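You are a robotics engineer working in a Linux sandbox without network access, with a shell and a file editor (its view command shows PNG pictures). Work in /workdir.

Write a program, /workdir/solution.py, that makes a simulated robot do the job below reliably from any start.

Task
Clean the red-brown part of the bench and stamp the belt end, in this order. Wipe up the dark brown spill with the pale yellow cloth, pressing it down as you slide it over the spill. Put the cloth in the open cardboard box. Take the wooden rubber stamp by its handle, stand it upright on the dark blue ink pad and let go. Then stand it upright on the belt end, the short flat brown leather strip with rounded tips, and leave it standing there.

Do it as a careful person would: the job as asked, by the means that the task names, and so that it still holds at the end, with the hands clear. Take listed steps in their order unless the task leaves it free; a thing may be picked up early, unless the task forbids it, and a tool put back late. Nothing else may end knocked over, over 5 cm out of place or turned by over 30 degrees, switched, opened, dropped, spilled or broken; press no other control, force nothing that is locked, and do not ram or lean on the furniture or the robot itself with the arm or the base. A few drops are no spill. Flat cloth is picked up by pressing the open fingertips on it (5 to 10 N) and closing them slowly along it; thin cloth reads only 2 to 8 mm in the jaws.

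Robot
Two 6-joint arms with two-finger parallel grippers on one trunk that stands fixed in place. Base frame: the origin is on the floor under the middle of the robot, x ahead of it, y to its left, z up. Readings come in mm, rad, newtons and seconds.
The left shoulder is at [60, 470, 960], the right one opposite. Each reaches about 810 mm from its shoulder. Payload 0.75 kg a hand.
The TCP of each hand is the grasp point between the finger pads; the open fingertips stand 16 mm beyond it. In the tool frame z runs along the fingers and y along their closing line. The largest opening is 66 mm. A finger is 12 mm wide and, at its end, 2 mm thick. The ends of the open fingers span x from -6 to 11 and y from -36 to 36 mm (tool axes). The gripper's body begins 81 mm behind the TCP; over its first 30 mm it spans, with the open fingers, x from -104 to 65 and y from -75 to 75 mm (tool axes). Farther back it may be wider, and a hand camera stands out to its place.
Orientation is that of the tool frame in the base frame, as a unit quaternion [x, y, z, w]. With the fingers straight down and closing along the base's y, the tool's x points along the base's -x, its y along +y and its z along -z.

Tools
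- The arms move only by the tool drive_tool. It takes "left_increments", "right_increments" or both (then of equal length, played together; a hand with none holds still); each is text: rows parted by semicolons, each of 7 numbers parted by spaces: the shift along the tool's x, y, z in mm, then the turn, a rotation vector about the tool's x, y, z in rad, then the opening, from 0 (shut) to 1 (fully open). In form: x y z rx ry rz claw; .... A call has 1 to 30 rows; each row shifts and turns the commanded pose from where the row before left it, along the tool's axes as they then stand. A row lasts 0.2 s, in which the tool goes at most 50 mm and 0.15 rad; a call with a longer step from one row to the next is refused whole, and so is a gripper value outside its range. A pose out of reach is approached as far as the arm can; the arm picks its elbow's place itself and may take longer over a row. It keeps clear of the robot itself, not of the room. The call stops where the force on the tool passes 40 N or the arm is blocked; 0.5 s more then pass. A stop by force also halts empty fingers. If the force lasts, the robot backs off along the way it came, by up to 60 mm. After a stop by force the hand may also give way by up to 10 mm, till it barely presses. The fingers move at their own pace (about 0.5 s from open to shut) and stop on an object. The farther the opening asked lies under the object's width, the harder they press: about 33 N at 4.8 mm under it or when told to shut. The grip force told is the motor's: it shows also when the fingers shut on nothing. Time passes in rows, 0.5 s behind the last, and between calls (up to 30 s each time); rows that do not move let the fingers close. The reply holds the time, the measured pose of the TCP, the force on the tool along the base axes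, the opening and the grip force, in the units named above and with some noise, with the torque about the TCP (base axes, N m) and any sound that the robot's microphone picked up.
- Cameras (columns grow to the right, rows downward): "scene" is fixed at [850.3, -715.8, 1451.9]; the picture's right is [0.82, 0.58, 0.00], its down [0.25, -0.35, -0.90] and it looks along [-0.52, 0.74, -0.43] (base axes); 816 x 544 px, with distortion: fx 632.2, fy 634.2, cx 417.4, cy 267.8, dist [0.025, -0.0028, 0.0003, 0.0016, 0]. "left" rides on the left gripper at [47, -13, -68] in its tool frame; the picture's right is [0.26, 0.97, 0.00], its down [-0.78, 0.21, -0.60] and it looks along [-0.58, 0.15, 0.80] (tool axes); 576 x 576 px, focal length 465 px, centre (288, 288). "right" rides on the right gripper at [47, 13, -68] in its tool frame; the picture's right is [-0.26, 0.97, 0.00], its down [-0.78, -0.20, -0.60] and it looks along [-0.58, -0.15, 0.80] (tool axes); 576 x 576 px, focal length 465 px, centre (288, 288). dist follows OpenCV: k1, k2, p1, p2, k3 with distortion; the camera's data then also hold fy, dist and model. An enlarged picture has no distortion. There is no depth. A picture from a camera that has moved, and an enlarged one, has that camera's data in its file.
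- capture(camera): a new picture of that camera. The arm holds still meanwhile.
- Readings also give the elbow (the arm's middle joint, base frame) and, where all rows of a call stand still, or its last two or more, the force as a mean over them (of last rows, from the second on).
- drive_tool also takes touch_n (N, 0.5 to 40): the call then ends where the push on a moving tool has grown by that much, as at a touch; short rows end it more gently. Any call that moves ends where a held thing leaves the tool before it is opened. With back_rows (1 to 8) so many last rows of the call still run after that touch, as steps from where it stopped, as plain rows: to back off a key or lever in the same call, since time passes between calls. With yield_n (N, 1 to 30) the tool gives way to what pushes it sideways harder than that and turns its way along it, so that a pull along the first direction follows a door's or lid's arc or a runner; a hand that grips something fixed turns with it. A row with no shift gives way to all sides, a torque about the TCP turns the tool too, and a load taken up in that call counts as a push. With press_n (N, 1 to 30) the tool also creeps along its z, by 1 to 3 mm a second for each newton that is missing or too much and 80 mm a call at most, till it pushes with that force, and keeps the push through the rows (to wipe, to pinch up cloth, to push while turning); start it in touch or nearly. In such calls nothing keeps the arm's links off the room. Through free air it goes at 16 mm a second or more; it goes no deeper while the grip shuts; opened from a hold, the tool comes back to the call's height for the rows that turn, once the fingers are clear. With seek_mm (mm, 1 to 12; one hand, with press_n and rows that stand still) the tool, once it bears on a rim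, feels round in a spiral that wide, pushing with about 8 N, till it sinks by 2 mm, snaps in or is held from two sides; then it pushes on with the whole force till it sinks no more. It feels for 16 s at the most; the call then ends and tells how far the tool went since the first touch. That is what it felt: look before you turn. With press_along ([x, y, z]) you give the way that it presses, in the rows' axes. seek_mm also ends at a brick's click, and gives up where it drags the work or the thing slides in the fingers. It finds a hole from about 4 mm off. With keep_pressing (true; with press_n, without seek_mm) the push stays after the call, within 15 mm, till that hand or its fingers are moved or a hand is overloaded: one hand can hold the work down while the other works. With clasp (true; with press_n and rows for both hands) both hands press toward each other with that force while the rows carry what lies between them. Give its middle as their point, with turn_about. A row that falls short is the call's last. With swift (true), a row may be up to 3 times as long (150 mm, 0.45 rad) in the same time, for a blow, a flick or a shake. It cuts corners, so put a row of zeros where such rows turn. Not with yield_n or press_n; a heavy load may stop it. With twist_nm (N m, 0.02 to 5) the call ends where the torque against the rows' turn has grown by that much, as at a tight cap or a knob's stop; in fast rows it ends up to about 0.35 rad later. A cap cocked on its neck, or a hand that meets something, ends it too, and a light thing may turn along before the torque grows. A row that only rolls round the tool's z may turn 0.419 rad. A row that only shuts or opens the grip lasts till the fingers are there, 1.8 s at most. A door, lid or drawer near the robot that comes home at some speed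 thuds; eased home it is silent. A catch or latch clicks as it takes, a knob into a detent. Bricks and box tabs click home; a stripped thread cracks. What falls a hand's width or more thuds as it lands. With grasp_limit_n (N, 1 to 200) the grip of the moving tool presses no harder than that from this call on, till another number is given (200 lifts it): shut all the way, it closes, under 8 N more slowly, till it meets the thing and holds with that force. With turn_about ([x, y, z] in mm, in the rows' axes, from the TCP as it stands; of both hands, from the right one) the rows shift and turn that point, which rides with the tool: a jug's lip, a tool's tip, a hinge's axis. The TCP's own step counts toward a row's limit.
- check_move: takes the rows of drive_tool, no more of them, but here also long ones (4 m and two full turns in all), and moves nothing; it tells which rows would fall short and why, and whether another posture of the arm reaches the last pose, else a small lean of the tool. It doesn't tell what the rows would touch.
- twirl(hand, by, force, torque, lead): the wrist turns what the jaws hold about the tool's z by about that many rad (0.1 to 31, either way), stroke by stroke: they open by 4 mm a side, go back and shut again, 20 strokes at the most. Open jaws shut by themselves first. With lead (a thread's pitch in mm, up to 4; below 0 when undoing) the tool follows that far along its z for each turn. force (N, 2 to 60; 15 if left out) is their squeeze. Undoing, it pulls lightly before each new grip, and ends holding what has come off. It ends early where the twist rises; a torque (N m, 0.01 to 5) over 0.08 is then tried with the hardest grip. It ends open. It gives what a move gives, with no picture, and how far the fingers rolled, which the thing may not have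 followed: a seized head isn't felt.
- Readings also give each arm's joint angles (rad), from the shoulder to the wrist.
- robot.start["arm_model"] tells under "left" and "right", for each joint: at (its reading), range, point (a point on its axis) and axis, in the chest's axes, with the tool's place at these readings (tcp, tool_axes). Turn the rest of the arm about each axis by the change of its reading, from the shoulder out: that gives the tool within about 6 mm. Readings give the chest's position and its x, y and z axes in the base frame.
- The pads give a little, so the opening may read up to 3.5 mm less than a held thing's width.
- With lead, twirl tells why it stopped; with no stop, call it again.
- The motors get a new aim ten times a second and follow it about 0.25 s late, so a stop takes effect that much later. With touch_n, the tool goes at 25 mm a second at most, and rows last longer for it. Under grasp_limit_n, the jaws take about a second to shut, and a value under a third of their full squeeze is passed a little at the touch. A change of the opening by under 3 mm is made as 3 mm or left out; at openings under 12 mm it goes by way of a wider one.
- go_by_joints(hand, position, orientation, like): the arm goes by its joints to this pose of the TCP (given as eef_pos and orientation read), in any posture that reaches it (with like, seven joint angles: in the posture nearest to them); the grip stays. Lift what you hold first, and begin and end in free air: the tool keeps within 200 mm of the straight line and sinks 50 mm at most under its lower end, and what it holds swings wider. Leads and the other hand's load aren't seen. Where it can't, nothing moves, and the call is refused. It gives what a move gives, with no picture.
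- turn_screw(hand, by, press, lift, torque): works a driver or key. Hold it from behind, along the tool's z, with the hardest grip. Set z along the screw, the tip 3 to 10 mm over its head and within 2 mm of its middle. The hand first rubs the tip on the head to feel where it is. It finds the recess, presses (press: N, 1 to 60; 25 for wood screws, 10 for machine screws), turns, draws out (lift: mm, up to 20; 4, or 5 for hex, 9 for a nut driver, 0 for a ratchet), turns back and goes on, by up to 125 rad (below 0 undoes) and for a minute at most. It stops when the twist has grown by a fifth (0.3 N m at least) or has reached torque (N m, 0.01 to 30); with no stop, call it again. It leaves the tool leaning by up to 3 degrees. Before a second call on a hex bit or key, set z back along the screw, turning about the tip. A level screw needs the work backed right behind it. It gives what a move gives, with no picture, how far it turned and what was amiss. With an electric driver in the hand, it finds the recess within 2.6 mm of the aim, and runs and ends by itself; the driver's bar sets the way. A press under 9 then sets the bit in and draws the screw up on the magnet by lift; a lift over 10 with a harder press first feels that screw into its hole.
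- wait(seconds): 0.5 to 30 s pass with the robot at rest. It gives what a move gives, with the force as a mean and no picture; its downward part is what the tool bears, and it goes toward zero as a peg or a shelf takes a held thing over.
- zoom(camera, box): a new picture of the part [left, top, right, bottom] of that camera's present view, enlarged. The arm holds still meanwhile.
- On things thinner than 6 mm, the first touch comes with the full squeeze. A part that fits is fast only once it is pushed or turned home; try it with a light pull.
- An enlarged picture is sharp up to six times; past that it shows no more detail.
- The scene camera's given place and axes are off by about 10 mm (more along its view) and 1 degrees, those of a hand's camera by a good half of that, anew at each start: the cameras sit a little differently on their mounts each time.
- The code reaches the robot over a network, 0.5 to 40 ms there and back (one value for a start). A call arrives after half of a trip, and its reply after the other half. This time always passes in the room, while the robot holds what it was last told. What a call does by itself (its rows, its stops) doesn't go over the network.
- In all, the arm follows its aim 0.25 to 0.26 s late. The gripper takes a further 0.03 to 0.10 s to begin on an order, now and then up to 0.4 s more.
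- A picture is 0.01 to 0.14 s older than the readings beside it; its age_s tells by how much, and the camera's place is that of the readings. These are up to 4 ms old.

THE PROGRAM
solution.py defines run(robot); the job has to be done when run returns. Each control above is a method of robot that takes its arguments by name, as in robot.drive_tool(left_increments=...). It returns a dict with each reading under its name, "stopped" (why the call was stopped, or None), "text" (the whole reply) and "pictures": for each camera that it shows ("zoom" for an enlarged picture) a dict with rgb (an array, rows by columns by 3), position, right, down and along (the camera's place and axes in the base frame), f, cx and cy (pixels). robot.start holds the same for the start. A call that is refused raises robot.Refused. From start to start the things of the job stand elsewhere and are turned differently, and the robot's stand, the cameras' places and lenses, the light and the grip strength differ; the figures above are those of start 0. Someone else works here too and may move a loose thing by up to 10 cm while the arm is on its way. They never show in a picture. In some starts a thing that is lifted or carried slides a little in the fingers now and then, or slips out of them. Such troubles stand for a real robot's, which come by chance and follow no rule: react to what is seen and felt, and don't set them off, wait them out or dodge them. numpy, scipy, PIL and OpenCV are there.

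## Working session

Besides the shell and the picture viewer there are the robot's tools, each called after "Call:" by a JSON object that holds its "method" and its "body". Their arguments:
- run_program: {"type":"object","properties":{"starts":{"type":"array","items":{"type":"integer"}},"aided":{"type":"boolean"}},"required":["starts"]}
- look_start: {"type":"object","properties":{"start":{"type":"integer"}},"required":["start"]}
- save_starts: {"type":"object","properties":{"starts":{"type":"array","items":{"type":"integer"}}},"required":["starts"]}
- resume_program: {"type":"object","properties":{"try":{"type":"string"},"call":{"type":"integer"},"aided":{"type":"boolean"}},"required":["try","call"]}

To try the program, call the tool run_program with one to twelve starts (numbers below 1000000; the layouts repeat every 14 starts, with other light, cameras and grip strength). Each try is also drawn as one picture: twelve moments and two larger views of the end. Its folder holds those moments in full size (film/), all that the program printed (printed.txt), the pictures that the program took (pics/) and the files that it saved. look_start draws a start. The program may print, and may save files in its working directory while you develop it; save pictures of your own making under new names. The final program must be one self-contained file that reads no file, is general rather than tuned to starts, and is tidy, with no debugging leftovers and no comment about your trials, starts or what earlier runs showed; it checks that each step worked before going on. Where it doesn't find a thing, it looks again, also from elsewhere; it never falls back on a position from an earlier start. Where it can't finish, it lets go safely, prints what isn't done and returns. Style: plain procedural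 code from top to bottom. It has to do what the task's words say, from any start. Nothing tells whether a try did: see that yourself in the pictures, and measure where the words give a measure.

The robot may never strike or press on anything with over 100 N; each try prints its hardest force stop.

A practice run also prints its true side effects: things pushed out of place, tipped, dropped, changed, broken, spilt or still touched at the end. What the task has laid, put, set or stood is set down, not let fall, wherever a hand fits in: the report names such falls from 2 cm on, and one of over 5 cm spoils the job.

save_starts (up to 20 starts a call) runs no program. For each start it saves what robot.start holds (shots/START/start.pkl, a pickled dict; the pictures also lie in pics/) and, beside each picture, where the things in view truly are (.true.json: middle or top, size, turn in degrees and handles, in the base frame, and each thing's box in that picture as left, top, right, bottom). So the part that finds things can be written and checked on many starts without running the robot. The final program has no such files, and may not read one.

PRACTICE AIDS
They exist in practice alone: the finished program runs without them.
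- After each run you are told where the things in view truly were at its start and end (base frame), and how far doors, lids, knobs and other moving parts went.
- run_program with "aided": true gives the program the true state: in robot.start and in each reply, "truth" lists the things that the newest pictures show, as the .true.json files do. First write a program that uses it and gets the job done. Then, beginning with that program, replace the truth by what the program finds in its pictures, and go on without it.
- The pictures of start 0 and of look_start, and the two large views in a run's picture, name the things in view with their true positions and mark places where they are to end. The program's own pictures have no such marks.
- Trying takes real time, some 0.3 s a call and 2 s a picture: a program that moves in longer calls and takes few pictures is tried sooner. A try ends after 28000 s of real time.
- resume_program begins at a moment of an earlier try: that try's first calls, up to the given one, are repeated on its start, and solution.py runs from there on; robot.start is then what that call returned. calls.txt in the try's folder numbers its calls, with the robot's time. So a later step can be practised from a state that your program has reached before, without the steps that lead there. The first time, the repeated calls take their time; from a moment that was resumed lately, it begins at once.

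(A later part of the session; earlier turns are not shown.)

Call:
{"method": "run_program", "body": {"starts": [439590,194798,542080,565545,748715,813751,521704,132065,110652,691366,261799,31675]}}

```text
start 439590: the program ran to its end; ended at 128 s after 69 calls; force stops 0; side effects: none; picture: runs/036_start439590/film.png
truly, at the start (base frame, mm): polishing cloth middle [701.0, 259.0, 886.0], its own corners [[600.0, 256.0, 886.0], [702.0, 163.0, 886.0], [798.0, 261.0, 888.0], [697.0, 354.0, 886.0]], 100% lying open; offcut box middle [515.0, -28.0, 920.0], turned 33.0 degrees; rubber stamp middle [549.0, 356.0, 924.0], turned -73.0 degrees; ink pad middle [432.0, 125.0, 892.0], turned -35.0 degrees; belt end blank middle [325.0, 113.0, 887.0], turned -45.0 degrees
truly, at the end (base frame, mm): polishing cloth middle [539.0, -42.0, 911.0], its own corners [[469.0, -7.0, 892.0], [543.0, -76.0, 894.0], [594.0, -20.0, 892.0], [538.0, -41.0, 891.0]], 33% lying open; offcut box middle [515.0, -28.0, 920.0], turned 32.0 degrees; rubber stamp middle [549.0, 356.0, 924.0], turned -73.0 degrees; ink pad middle [432.0, 125.0, 892.0], turned -35.0 degrees; belt end blank middle [325.0, 113.0, 887.0], turned -45.0 degrees
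truly, parts that move: sanding drum turns from 0 (shut) to 360 (open) degrees: 0 at the start, 0 to 0 on the way, 0 at the end; rotary tool switch slides from 0 (shut) to 7 (open) mm: 0 at the start, 0 to 0 on the way, 0 at the end
first drop at 38
Stopped: test build ends here. Not done: stand the stamp on the ink pad; stand the stamp on the belt end.

start 194798: the program ran to its end; ended at 181 s after 101 calls; force stops 0; side effects: none; picture: runs/036_start194798/film.png
truly, at the start (base frame, mm): polishing cloth middle [701.0, 259.0, 886.0], its own corners [[600.0, 256.0, 886.0], [702.0, 163.0, 886.0], [798.0, 261.0, 888.0], [697.0, 354.0, 886.0]], 100% lying open; offcut box middle [489.0, -6.0, 920.0], turned -103.0 degrees; rubber stamp middle [503.0, 394.0, 924.0], turned -25.0 degrees; ink pad middle [373.0, 225.0, 892.0], turned -72.0 degrees; belt end blank middle [325.0, 113.0, 887.0], turned -45.0 degrees
truly, at the end (base frame, mm): polishing cloth middle [485.0, 21.0, 904.0], its own corners [[461.0, 98.0, 890.0], [488.0, 24.0, 894.0], [510.0, -37.0, 902.0], [499.0, 52.0, 890.0]], 32% lying open; offcut box middle [489.0, -7.0, 920.0], turned -102.0 degrees; rubber stamp middle [503.0, 394.0, 924.0], turned -25.0 degrees; ink pad middle [373.0, 225.0, 892.0], turned -72.0 degrees; belt end blank middle [325.0, 113.0, 887.0], turned -45.0 degrees; small leather offcut middle [468.0, 40.0, 890.0], turned -109.0 degrees
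truly, parts that move: sanding drum turns from 0 (shut) to 360 (open) degrees: 0 at the start, 0 to 0 on the way, 0 at the end; rotary tool switch slides from 0 (shut) to 7 (open) mm: 0 at the start, 0 to 0 on the way, 0 at the end
first drop at 38
Stopped: test build ends here. Not done: stand the stamp on the ink pad; stand the stamp on the belt end.

start 542080: the program ran to its end; ended at 135 s after 69 calls; force stops 0; side effects: none; picture: runs/036_start542080/film.png
truly, at the start (base frame, mm): polishing cloth middle [736.0, 224.0, 886.0], its own corners [[636.0, 221.0, 886.0], [737.0, 128.0, 886.0], [833.0, 226.0, 888.0], [732.0, 319.0, 886.0]], 100% lying open; offcut box middle [536.0, -48.0, 920.0], turned 6.0 degrees; rubber stamp middle [542.0, 310.0, 924.0], turned 172.0 degrees; ink pad middle [452.0, 128.0, 892.0], turned 24.0 degrees; belt end blank middle [361.0, 78.0, 887.0], turned -45.0 degrees
truly, at the end (base frame, mm): polishing cloth middle [570.0, -80.0, 904.0], its own corners [[536.0, -51.0, 890.0], [613.0, -107.0, 934.0], [618.0, -106.0, 890.0], [549.0, -113.0, 911.0]], 31% lying open; offcut box middle [536.0, -48.0, 920.0], turned 6.0 degrees; rubber stamp middle [542.0, 310.0, 924.0], turned 172.0 degrees; ink pad middle [452.0, 128.0, 892.0], turned 24.0 degrees; belt end blank middle [361.0, 78.0, 887.0], turned -45.0 degrees
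truly, parts that move: sanding drum turns from 0 (shut) to 360 (open) degrees: 0 at the start, 0 to 0 on the way, 0 at the end; rotary tool switch slides from 0 (shut) to 7 (open) mm: 0 at the start, 0 to 0 on the way, 0 at the end
first drop at 48
Stopped: test build ends here. Not done: stand the stamp on the ink pad; stand the stamp on the belt end.

start 565545: the program ran to its end; ended at 130 s after 69 calls; force stops 0; side effects: none; picture: runs/036_start565545/film.png
truly, at the start (base frame, mm): polishing cloth middle [701.0, 259.0, 886.0], its own corners [[600.0, 256.0, 886.0], [702.0, 163.0, 886.0], [798.0, 261.0, 888.0], [697.0, 354.0, 886.0]], 100% lying open; offcut box middle [466.0, -12.0, 920.0], turned 35.0 degrees; rubber stamp middle [576.0, 348.0, 924.0], turned 41.0 degrees; ink pad middle [392.0, 206.0, 892.0], turned -70.0 degrees; belt end blank middle [325.0, 113.0, 887.0], turned -45.0 degrees; small leather offcut middle [486.0, 40.0, 890.0], turned 31.0 degrees
truly, at the end (base frame, mm): polishing cloth middle [497.0, -33.0, 911.0], its own corners [[481.0, 11.0, 892.0], [487.0, -78.0, 917.0], [567.0, -22.0, 907.0], [506.0, -44.0, 892.0]], 29% lying open; offcut box middle [466.0, -12.0, 920.0], turned 35.0 degrees; rubber stamp middle [576.0, 348.0, 924.0], turned 41.0 degrees; ink pad middle [392.0, 206.0, 892.0], turned -70.0 degrees; belt end blank middle [325.0, 113.0, 887.0], turned -45.0 degrees; small leather offcut middle [486.0, 40.0, 890.0], turned 31.0 degrees
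truly, parts that move: sanding drum turns from 0 (shut) to 360 (open) degrees: 0 at the start, 0 to 0 on the way, 0 at the end; rotary tool switch slides from 0 (shut) to 7 (open) mm: 0 at the start, 0 to 0 on the way, 0 at the end
first drop at 48
Stopped: test build ends here. Not done: stand the stamp on the ink pad; stand the stamp on the belt end.

start 748715: the program ran to its end; ended at 129 s after 70 calls; force stops 0; side effects: none; picture: runs/036_start748715/film.png
truly, at the start (base frame, mm): polishing cloth middle [701.0, 259.0, 886.0], its own corners [[600.0, 256.0, 886.0], [702.0, 163.0, 886.0], [798.0, 261.0, 888.0], [697.0, 354.0, 886.0]], 100% lying open; offcut box middle [523.0, -23.0, 920.0], turned -125.0 degrees; rubber stamp middle [506.0, 342.0, 924.0], turned -166.0 degrees; ink pad middle [409.0, 283.0, 892.0], turned 142.0 degrees; belt end blank middle [325.0, 113.0, 887.0], turned -45.0 degrees; small leather offcut middle [523.0, 31.0, 890.0], turned -127.0 degrees
truly, at the end (base frame, mm): polishing cloth middle [563.0, -51.0, 937.0], its own corners [[508.0, -15.0, 894.0], [572.0, -66.0, 930.0], [602.0, -88.0, 941.0], [592.0, -39.0, 920.0]], 30% lying open; offcut box middle [523.0, -23.0, 920.0], turned -125.0 degrees; rubber stamp middle [506.0, 342.0, 924.0], turned -166.0 degrees; ink pad middle [409.0, 283.0, 892.0], turned 142.0 degrees; belt end blank middle [325.0, 113.0, 887.0], turned -45.0 degrees
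truly, parts that move: sanding drum turns from 0 (shut) to 360 (open) degrees: 0 at the start, 0 to 0 on the way, 0 at the end; rotary tool switch slides from 0 (shut) to 7 (open) mm: 0 at the start, 0 to 0 on the way, 0 at the end
first drop at 48
Stopped: test build ends here. Not done: stand the stamp on the ink pad; stand the stamp on the belt end.

start 813751: the program ran to its end; ended at 127 s after 70 calls; force stops 0; side effects: none; picture: runs/036_start813751/film.png
truly, at the start (base frame, mm): polishing cloth middle [701.0, 259.0, 886.0], its own corners [[600.0, 256.0, 886.0], [702.0, 163.0, 886.0], [798.0, 261.0, 888.0], [697.0, 354.0, 886.0]], 100% lying open; offcut box middle [466.0, -12.0, 920.0], turned 35.0 degrees; rubber stamp middle [576.0, 348.0, 924.0], turned 41.0 degrees; ink pad middle [392.0, 206.0, 892.0], turned -70.0 degrees; belt end blank middle [325.0, 113.0, 887.0], turned -45.0 degrees
truly, at the end (base frame, mm): polishing cloth middle [494.0, -30.0, 912.0], its own corners [[469.0, 21.0, 892.0], [478.0, -63.0, 898.0], [555.0, -25.0, 912.0], [514.0, -52.0, 890.0]], 27% lying open; offcut box middle [466.0, -12.0, 920.0], turned 35.0 degrees; rubber stamp middle [576.0, 348.0, 924.0], turned 41.0 degrees; ink pad middle [392.0, 206.0, 892.0], turned -70.0 degrees; belt end blank middle [325.0, 113.0, 887.0], turned -45.0 degrees
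truly, parts that move: sanding drum turns from 0 (shut) to 360 (open) degrees: 0 at the start, 0 to 0 on the way, 0 at the end; rotary tool switch slides from 0 (shut) to 7 (open) mm: 0 at the start, 0 to 0 on the way, 0 at the end
first drop at 38
Stopped: test build ends here. Not done: stand the stamp on the ink pad; stand the stamp on the belt end.

start 521704: the program ran to its end; ended at 133 s after 73 calls; force stops 0; side effects: none; picture: runs/036_start521704/film.png
truly, at the start (base frame, mm): polishing cloth middle [701.0, 259.0, 886.0], its own corners [[600.0, 256.0, 886.0], [702.0, 163.0, 886.0], [798.0, 261.0, 888.0], [697.0, 354.0, 886.0]], 100% lying open; offcut box middle [535.0, -30.0, 920.0], turned -48.0 degrees; rubber stamp middle [511.0, 346.0, 924.0], turned 128.0 degrees; ink pad middle [371.0, 205.0, 892.0], turned -115.0 degrees; belt end blank middle [325.0, 113.0, 887.0], turned -45.0 degrees; small leather offcut middle [529.0, 23.0, 890.0], turned -31.0 degrees; small leather offcut middle [483.0, -18.0, 890.0], turned -50.0 degrees
truly, at the end (base frame, mm): polishing cloth middle [520.0, -56.0, 908.0], its own corners [[482.0, -45.0, 890.0], [503.0, -93.0, 894.0], [568.0, -59.0, 895.0], [517.0, -30.0, 891.0]], 32% lying open; offcut box middle [535.0, -30.0, 920.0], turned -48.0 degrees; rubber stamp middle [511.0, 346.0, 924.0], turned 128.0 degrees; ink pad middle [371.0, 205.0, 892.0], turned -115.0 degrees; belt end blank middle [325.0, 113.0, 887.0], turned -45.0 degrees
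truly, parts that move: rotary tool switch slides from 0 (shut) to 7 (open) mm: 0 at the start, 0 to 0 on the way, 0 at the end
first drop at -34
Stopped: test build ends here. Not done: stand the stamp on the ink pad; stand the stamp on the belt end.

start 132065: the program ran to its end; ended at 256 s after 140 calls; force stops 4, the hardest at 40 N; side effects: none; picture: runs/036_start132065/film.png
truly, at the start (base frame, mm): polishing cloth middle [701.0, 259.0, 886.0], its own corners [[600.0, 256.0, 886.0], [702.0, 163.0, 886.0], [798.0, 261.0, 888.0], [697.0, 354.0, 886.0]], 100% lying open; offcut box middle [549.0, -21.0, 920.0], turned 38.0 degrees; rubber stamp middle [576.0, 297.0, 924.0], turned 156.0 degrees; ink pad middle [445.0, 124.0, 892.0], turned -56.0 degrees; belt end blank middle [325.0, 113.0, 887.0], turned -45.0 degrees
truly, at the end (base frame, mm): polishing cloth middle [546.0, 13.0, 903.0], its own corners [[574.0, 61.0, 937.0], [499.0, 7.0, 894.0], [514.0, 10.0, 900.0], [615.0, 14.0, 901.0]], 41% lying open; offcut box middle [543.0, -17.0, 920.0], turned 35.0 degrees; rubber stamp middle [576.0, 297.0, 924.0], turned 156.0 degrees; ink pad middle [445.0, 124.0, 892.0], turned -56.0 degrees; belt end blank middle [325.0, 113.0, 887.0], turned -45.0 degrees
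truly, parts that move: sanding drum turns from 0 (shut) to 360 (open) degrees: 0 at the start, 0 to 0 on the way, 0 at the end; rotary tool switch slides from 0 (shut) to 7 (open) mm: 0 at the start, 0 to 0 on the way, 0 at the end
first drop at -34
#104 STOPPED stopped in row 1 (left hand): the force on the tool passed its limit at 40 N (the readings are from after the  [20.7, -2.5, 3.4]
#108 STOPPED stopped in row 4 (left hand): the force on the tool passed its limit at 40 N (the readings are from after the  [-34.5, 6.1, -5.5]
#115 STOPPED stopped in row 1 (left hand): the force on the tool passed its limit at 40 N (the readings are from after the  [13.3, -3.0, 3.5]
#116 STOPPED stopped in row 1 (left hand): the force on the tool passed its limit at 40 N (the readings are from after the  [-22.2, 3.5, -3.5]
Stopped: test build ends here. Not done: stand the stamp on the ink pad; stand the stamp on the belt end.

start 110652: the program ran to its end; ended at 171 s after 96 calls; force stops 0; side effects: none; picture: runs/036_start110652/film.png
truly, at the start (base frame, mm): polishing cloth middle [701.0, 259.0, 886.0], its own corners [[600.0, 256.0, 886.0], [702.0, 163.0, 886.0], [798.0, 261.0, 888.0], [697.0, 354.0, 886.0]], 100% lying open; offcut box middle [484.0, -34.0, 920.0], turned 40.0 degrees; rubber stamp middle [605.0, 343.0, 924.0], turned -66.0 degrees; ink pad middle [417.0, 266.0, 892.0], turned 86.0 degrees; belt end blank middle [325.0, 113.0, 887.0], turned -45.0 degrees
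truly, at the end (base frame, mm): polishing cloth middle [491.0, -7.0, 908.0], its own corners [[420.0, -34.0, 892.0], [493.0, -19.0, 897.0], [545.0, 9.0, 901.0], [478.0, -17.0, 902.0]], 26% lying open; offcut box middle [487.0, -35.0, 920.0], turned 41.0 degrees; rubber stamp middle [605.0, 343.0, 924.0], turned -66.0 degrees; ink pad middle [417.0, 266.0, 892.0], turned 86.0 degrees; belt end blank middle [325.0, 113.0, 887.0], turned -45.0 degrees
truly, parts that move: rotary tool switch slides from 0 (shut) to 7 (open) mm: 0 at the start, 0 to 0 on the way, 0 at the end; sanding drum turns from 0 (shut) to 360 (open) degrees: 0 at the start, 0 to 0 on the way, 0 at the end
first drop at 38
Stopped: test build ends here. Not done: stand the stamp on the ink pad; stand the stamp on the belt end.

start 691366: the program ran to its end; ended at 194 s after 98 calls; force stops 0; side effects: none; picture: runs/036_start691366/film.png
truly, at the start (base frame, mm): polishing cloth middle [701.0, 259.0, 886.0], its own corners [[600.0, 256.0, 886.0], [702.0, 163.0, 886.0], [798.0, 261.0, 888.0], [697.0, 354.0, 886.0]], 100% lying open; offcut box middle [515.0, -28.0, 920.0], turned 33.0 degrees; rubber stamp middle [549.0, 356.0, 924.0], turned -73.0 degrees; ink pad middle [432.0, 125.0, 892.0], turned -35.0 degrees; belt end blank middle [325.0, 113.0, 887.0], turned -45.0 degrees
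truly, at the end (base frame, mm): polishing cloth middle [508.0, -9.0, 904.0], its own corners [[535.0, 62.0, 908.0], [483.0, -25.0, 890.0], [494.0, -83.0, 915.0], [554.0, 14.0, 894.0]], 42% lying open; offcut box middle [504.0, -3.0, 920.0], turned 27.0 degrees; rubber stamp middle [549.0, 356.0, 924.0], turned -73.0 degrees; ink pad middle [432.0, 125.0, 892.0], turned -35.0 degrees; belt end blank middle [325.0, 113.0, 887.0], turned -45.0 degrees
truly, parts that move: sanding drum turns from 0 (shut) to 360 (open) degrees: 0 at the start, 0 to 0 on the way, 0 at the end; rotary tool switch slides from 0 (shut) to 7 (open) mm: 0 at the start, 0 to 0 on the way, 0 at the end
first drop at -34
Stopped: test build ends here. Not done: stand the stamp on the ink pad; stand the stamp on the belt end.

start 261799: the program ran to its end; ended at 147 s after 68 calls; force stops 0; side effects: none; picture: runs/036_start261799/film.png
truly, at the start (base frame, mm): polishing cloth middle [736.0, 224.0, 886.0], its own corners [[636.0, 221.0, 886.0], [737.0, 128.0, 886.0], [833.0, 226.0, 888.0], [732.0, 319.0, 886.0]], 100% lying open; offcut box middle [558.0, -35.0, 920.0], turned -39.0 degrees; rubber stamp middle [504.0, 251.0, 924.0], turned -132.0 degrees; ink pad middle [448.0, 120.0, 892.0], turned 117.0 degrees; belt end blank middle [361.0, 78.0, 887.0], turned -45.0 degrees; small leather offcut middle [543.0, 17.0, 890.0], turned -22.0 degrees; small leather offcut middle [504.0, -31.0, 890.0], turned -41.0 degrees
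truly, at the end (base frame, mm): polishing cloth middle [540.0, -52.0, 906.0], its own corners [[472.0, -12.0, 890.0], [533.0, -95.0, 890.0], [551.0, -63.0, 890.0], [544.0, -22.0, 890.0]], 32% lying open; offcut box middle [558.0, -35.0, 920.0], turned -39.0 degrees; rubber stamp middle [504.0, 251.0, 924.0], turned -132.0 degrees; ink pad middle [448.0, 120.0, 892.0], turned 117.0 degrees; belt end blank middle [361.0, 78.0, 887.0], turned -45.0 degrees
truly, parts that move: sanding drum turns from 0 (shut) to 360 (open) degrees: 0 at the start, 0 to 0 on the way, 0 at the end; rotary tool switch slides from 0 (shut) to 7 (open) mm: 0 at the start, 0 to 0 on the way, 0 at the end
first drop at 38
Stopped: test build ends here. Not done: stand the stamp on the ink pad; stand the stamp on the belt end.

start 31675: the program ran to its end; ended at 134 s after 70 calls; force stops 0; side effects: none; picture: runs/036_start31675/film.png
truly, at the start (base frame, mm): polishing cloth middle [701.0, 259.0, 886.0], its own corners [[600.0, 256.0, 886.0], [702.0, 163.0, 886.0], [798.0, 261.0, 888.0], [697.0, 354.0, 886.0]], 100% lying open; offcut box middle [510.0, -6.0, 920.0], turned -109.0 degrees; rubber stamp middle [564.0, 316.0, 924.0], turned -73.0 degrees; ink pad middle [394.0, 258.0, 892.0], turned -69.0 degrees; belt end blank middle [325.0, 113.0, 887.0], turned -45.0 degrees; small leather offcut middle [465.0, -39.0, 890.0], turned -108.0 degrees
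truly, at the end (base frame, mm): polishing cloth middle [485.0, 28.0, 903.0], its own corners [[462.0, 56.0, 890.0], [449.0, 19.0, 938.0], [495.0, -43.0, 890.0], [452.0, 29.0, 898.0]], 34% lying open; offcut box middle [510.0, -6.0, 920.0], turned -109.0 degrees; rubber stamp middle [564.0, 316.0, 924.0], turned -73.0 degrees; ink pad middle [394.0, 258.0, 892.0], turned -69.0 degrees; belt end blank middle [325.0, 113.0, 887.0], turned -45.0 degrees
truly, parts that move: sanding drum turns from 0 (shut) to 360 (open) degrees: 0 at the start, 0 to 0 on the way, 0 at the end; rotary tool switch slides from 0 (shut) to 7 (open) mm: 0 at the start, 0 to 0 on the way, 0 at the end
first drop at -34
Stopped: test build ends here. Not done: stand the stamp on the ink pad; stand the stamp on the belt end.
```

```bash
cd /workdir/dev && ls; wc -l p*.py; ls ../runs | tail -30
```

```text
a.jpg
a.png
b.jpg
b.sh
ba.py
ba_003_start0.pkl
ba_003_start1.pkl
base.py
bi.sh
build.sh
c.jpg
cache
cal.pkl
chk.py
chk2.py
e1.py
e10.py
e11.py
e12.py
e13.py
e2.py
e3.py
e4.py
e5.py
e6.py
e7.py
e8.py
e9.py
ed.py
exp1.py
exp2.py
exp3.py
exp4.py
exp5.py
fin.py
final.py
final_a.py
final_b.py
final_c.py
final_d.py
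inject.py
kin.py
lay.py
logwrap.py
mkcal.py
nostamp.py
o0.txt
o1.txt
o2.txt
off.py
old1
old2
old3
old4
old5
ov0.jpg
ov12.jpg
ov16.jpg
ov4.jpg
ov8.jpg
p1_arm.py
p1_arm.v1
p2_cam.py
p2_cam.v1
p3_see.py
p3_see.v1
p4_look.py
p5_job.py
par.py
par_003_start0.pkl
par_003_start1.pkl
pics.py
pk.py
pk2.py
pv.py
rimtest.py
t1.py
t10.py
t11.py
t12.py
t13.py
t14.py
t15.py
t16.py
t17.py
t18.py
t19.py
t2.py
t20.py
t21.py
t22.py
t23.py
t24.py
t25.py
t26.py
t27.py
t28.py
t29.py
t3.py
t30.py
t31.py
t32.py
t33.py
t34.py
t35.py
t36.py
t37.py
t38.py
t39.py
t4.py
t40.py
t41.py
t42.py
t42b.py
t43.py
t44.py
t45.py
t46.py
t5.py
t6.py
t7.py
t8.py
t9.py
tipfit.py
tipfit2.py
tipfit3.py
tipfit4.py
tips.pkl
tips3.pkl
tmp2.py
tmp_inject.py
tmpk.py
util.py
v1.py
v2.py
v3.py
v4.py
  229 p1_arm.py
  147 p2_cam.py
  331 p3_see.py
  198 p4_look.py
  504 p5_job.py
   43 par.py
   12 pics.py
   12 pk.py
    5 pk2.py
   16 pv.py
 1497 total
034_start565545
034_start66862
034_start691366
034_start740051
034_start748715
034_start813751
035_start110652
035_start132065
035_start194798
035_start31675
035_start439590
035_start542080
035_start565545
035_start66862
035_start691366
035_start740051
035_start748715
035_start813751
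036_start110652
036_start132065
036_start194798
036_start261799
036_start31675
036_start439590
036_start521704
036_start542080
036_start565545
036_start691366
036_start748715
036_start813751
```

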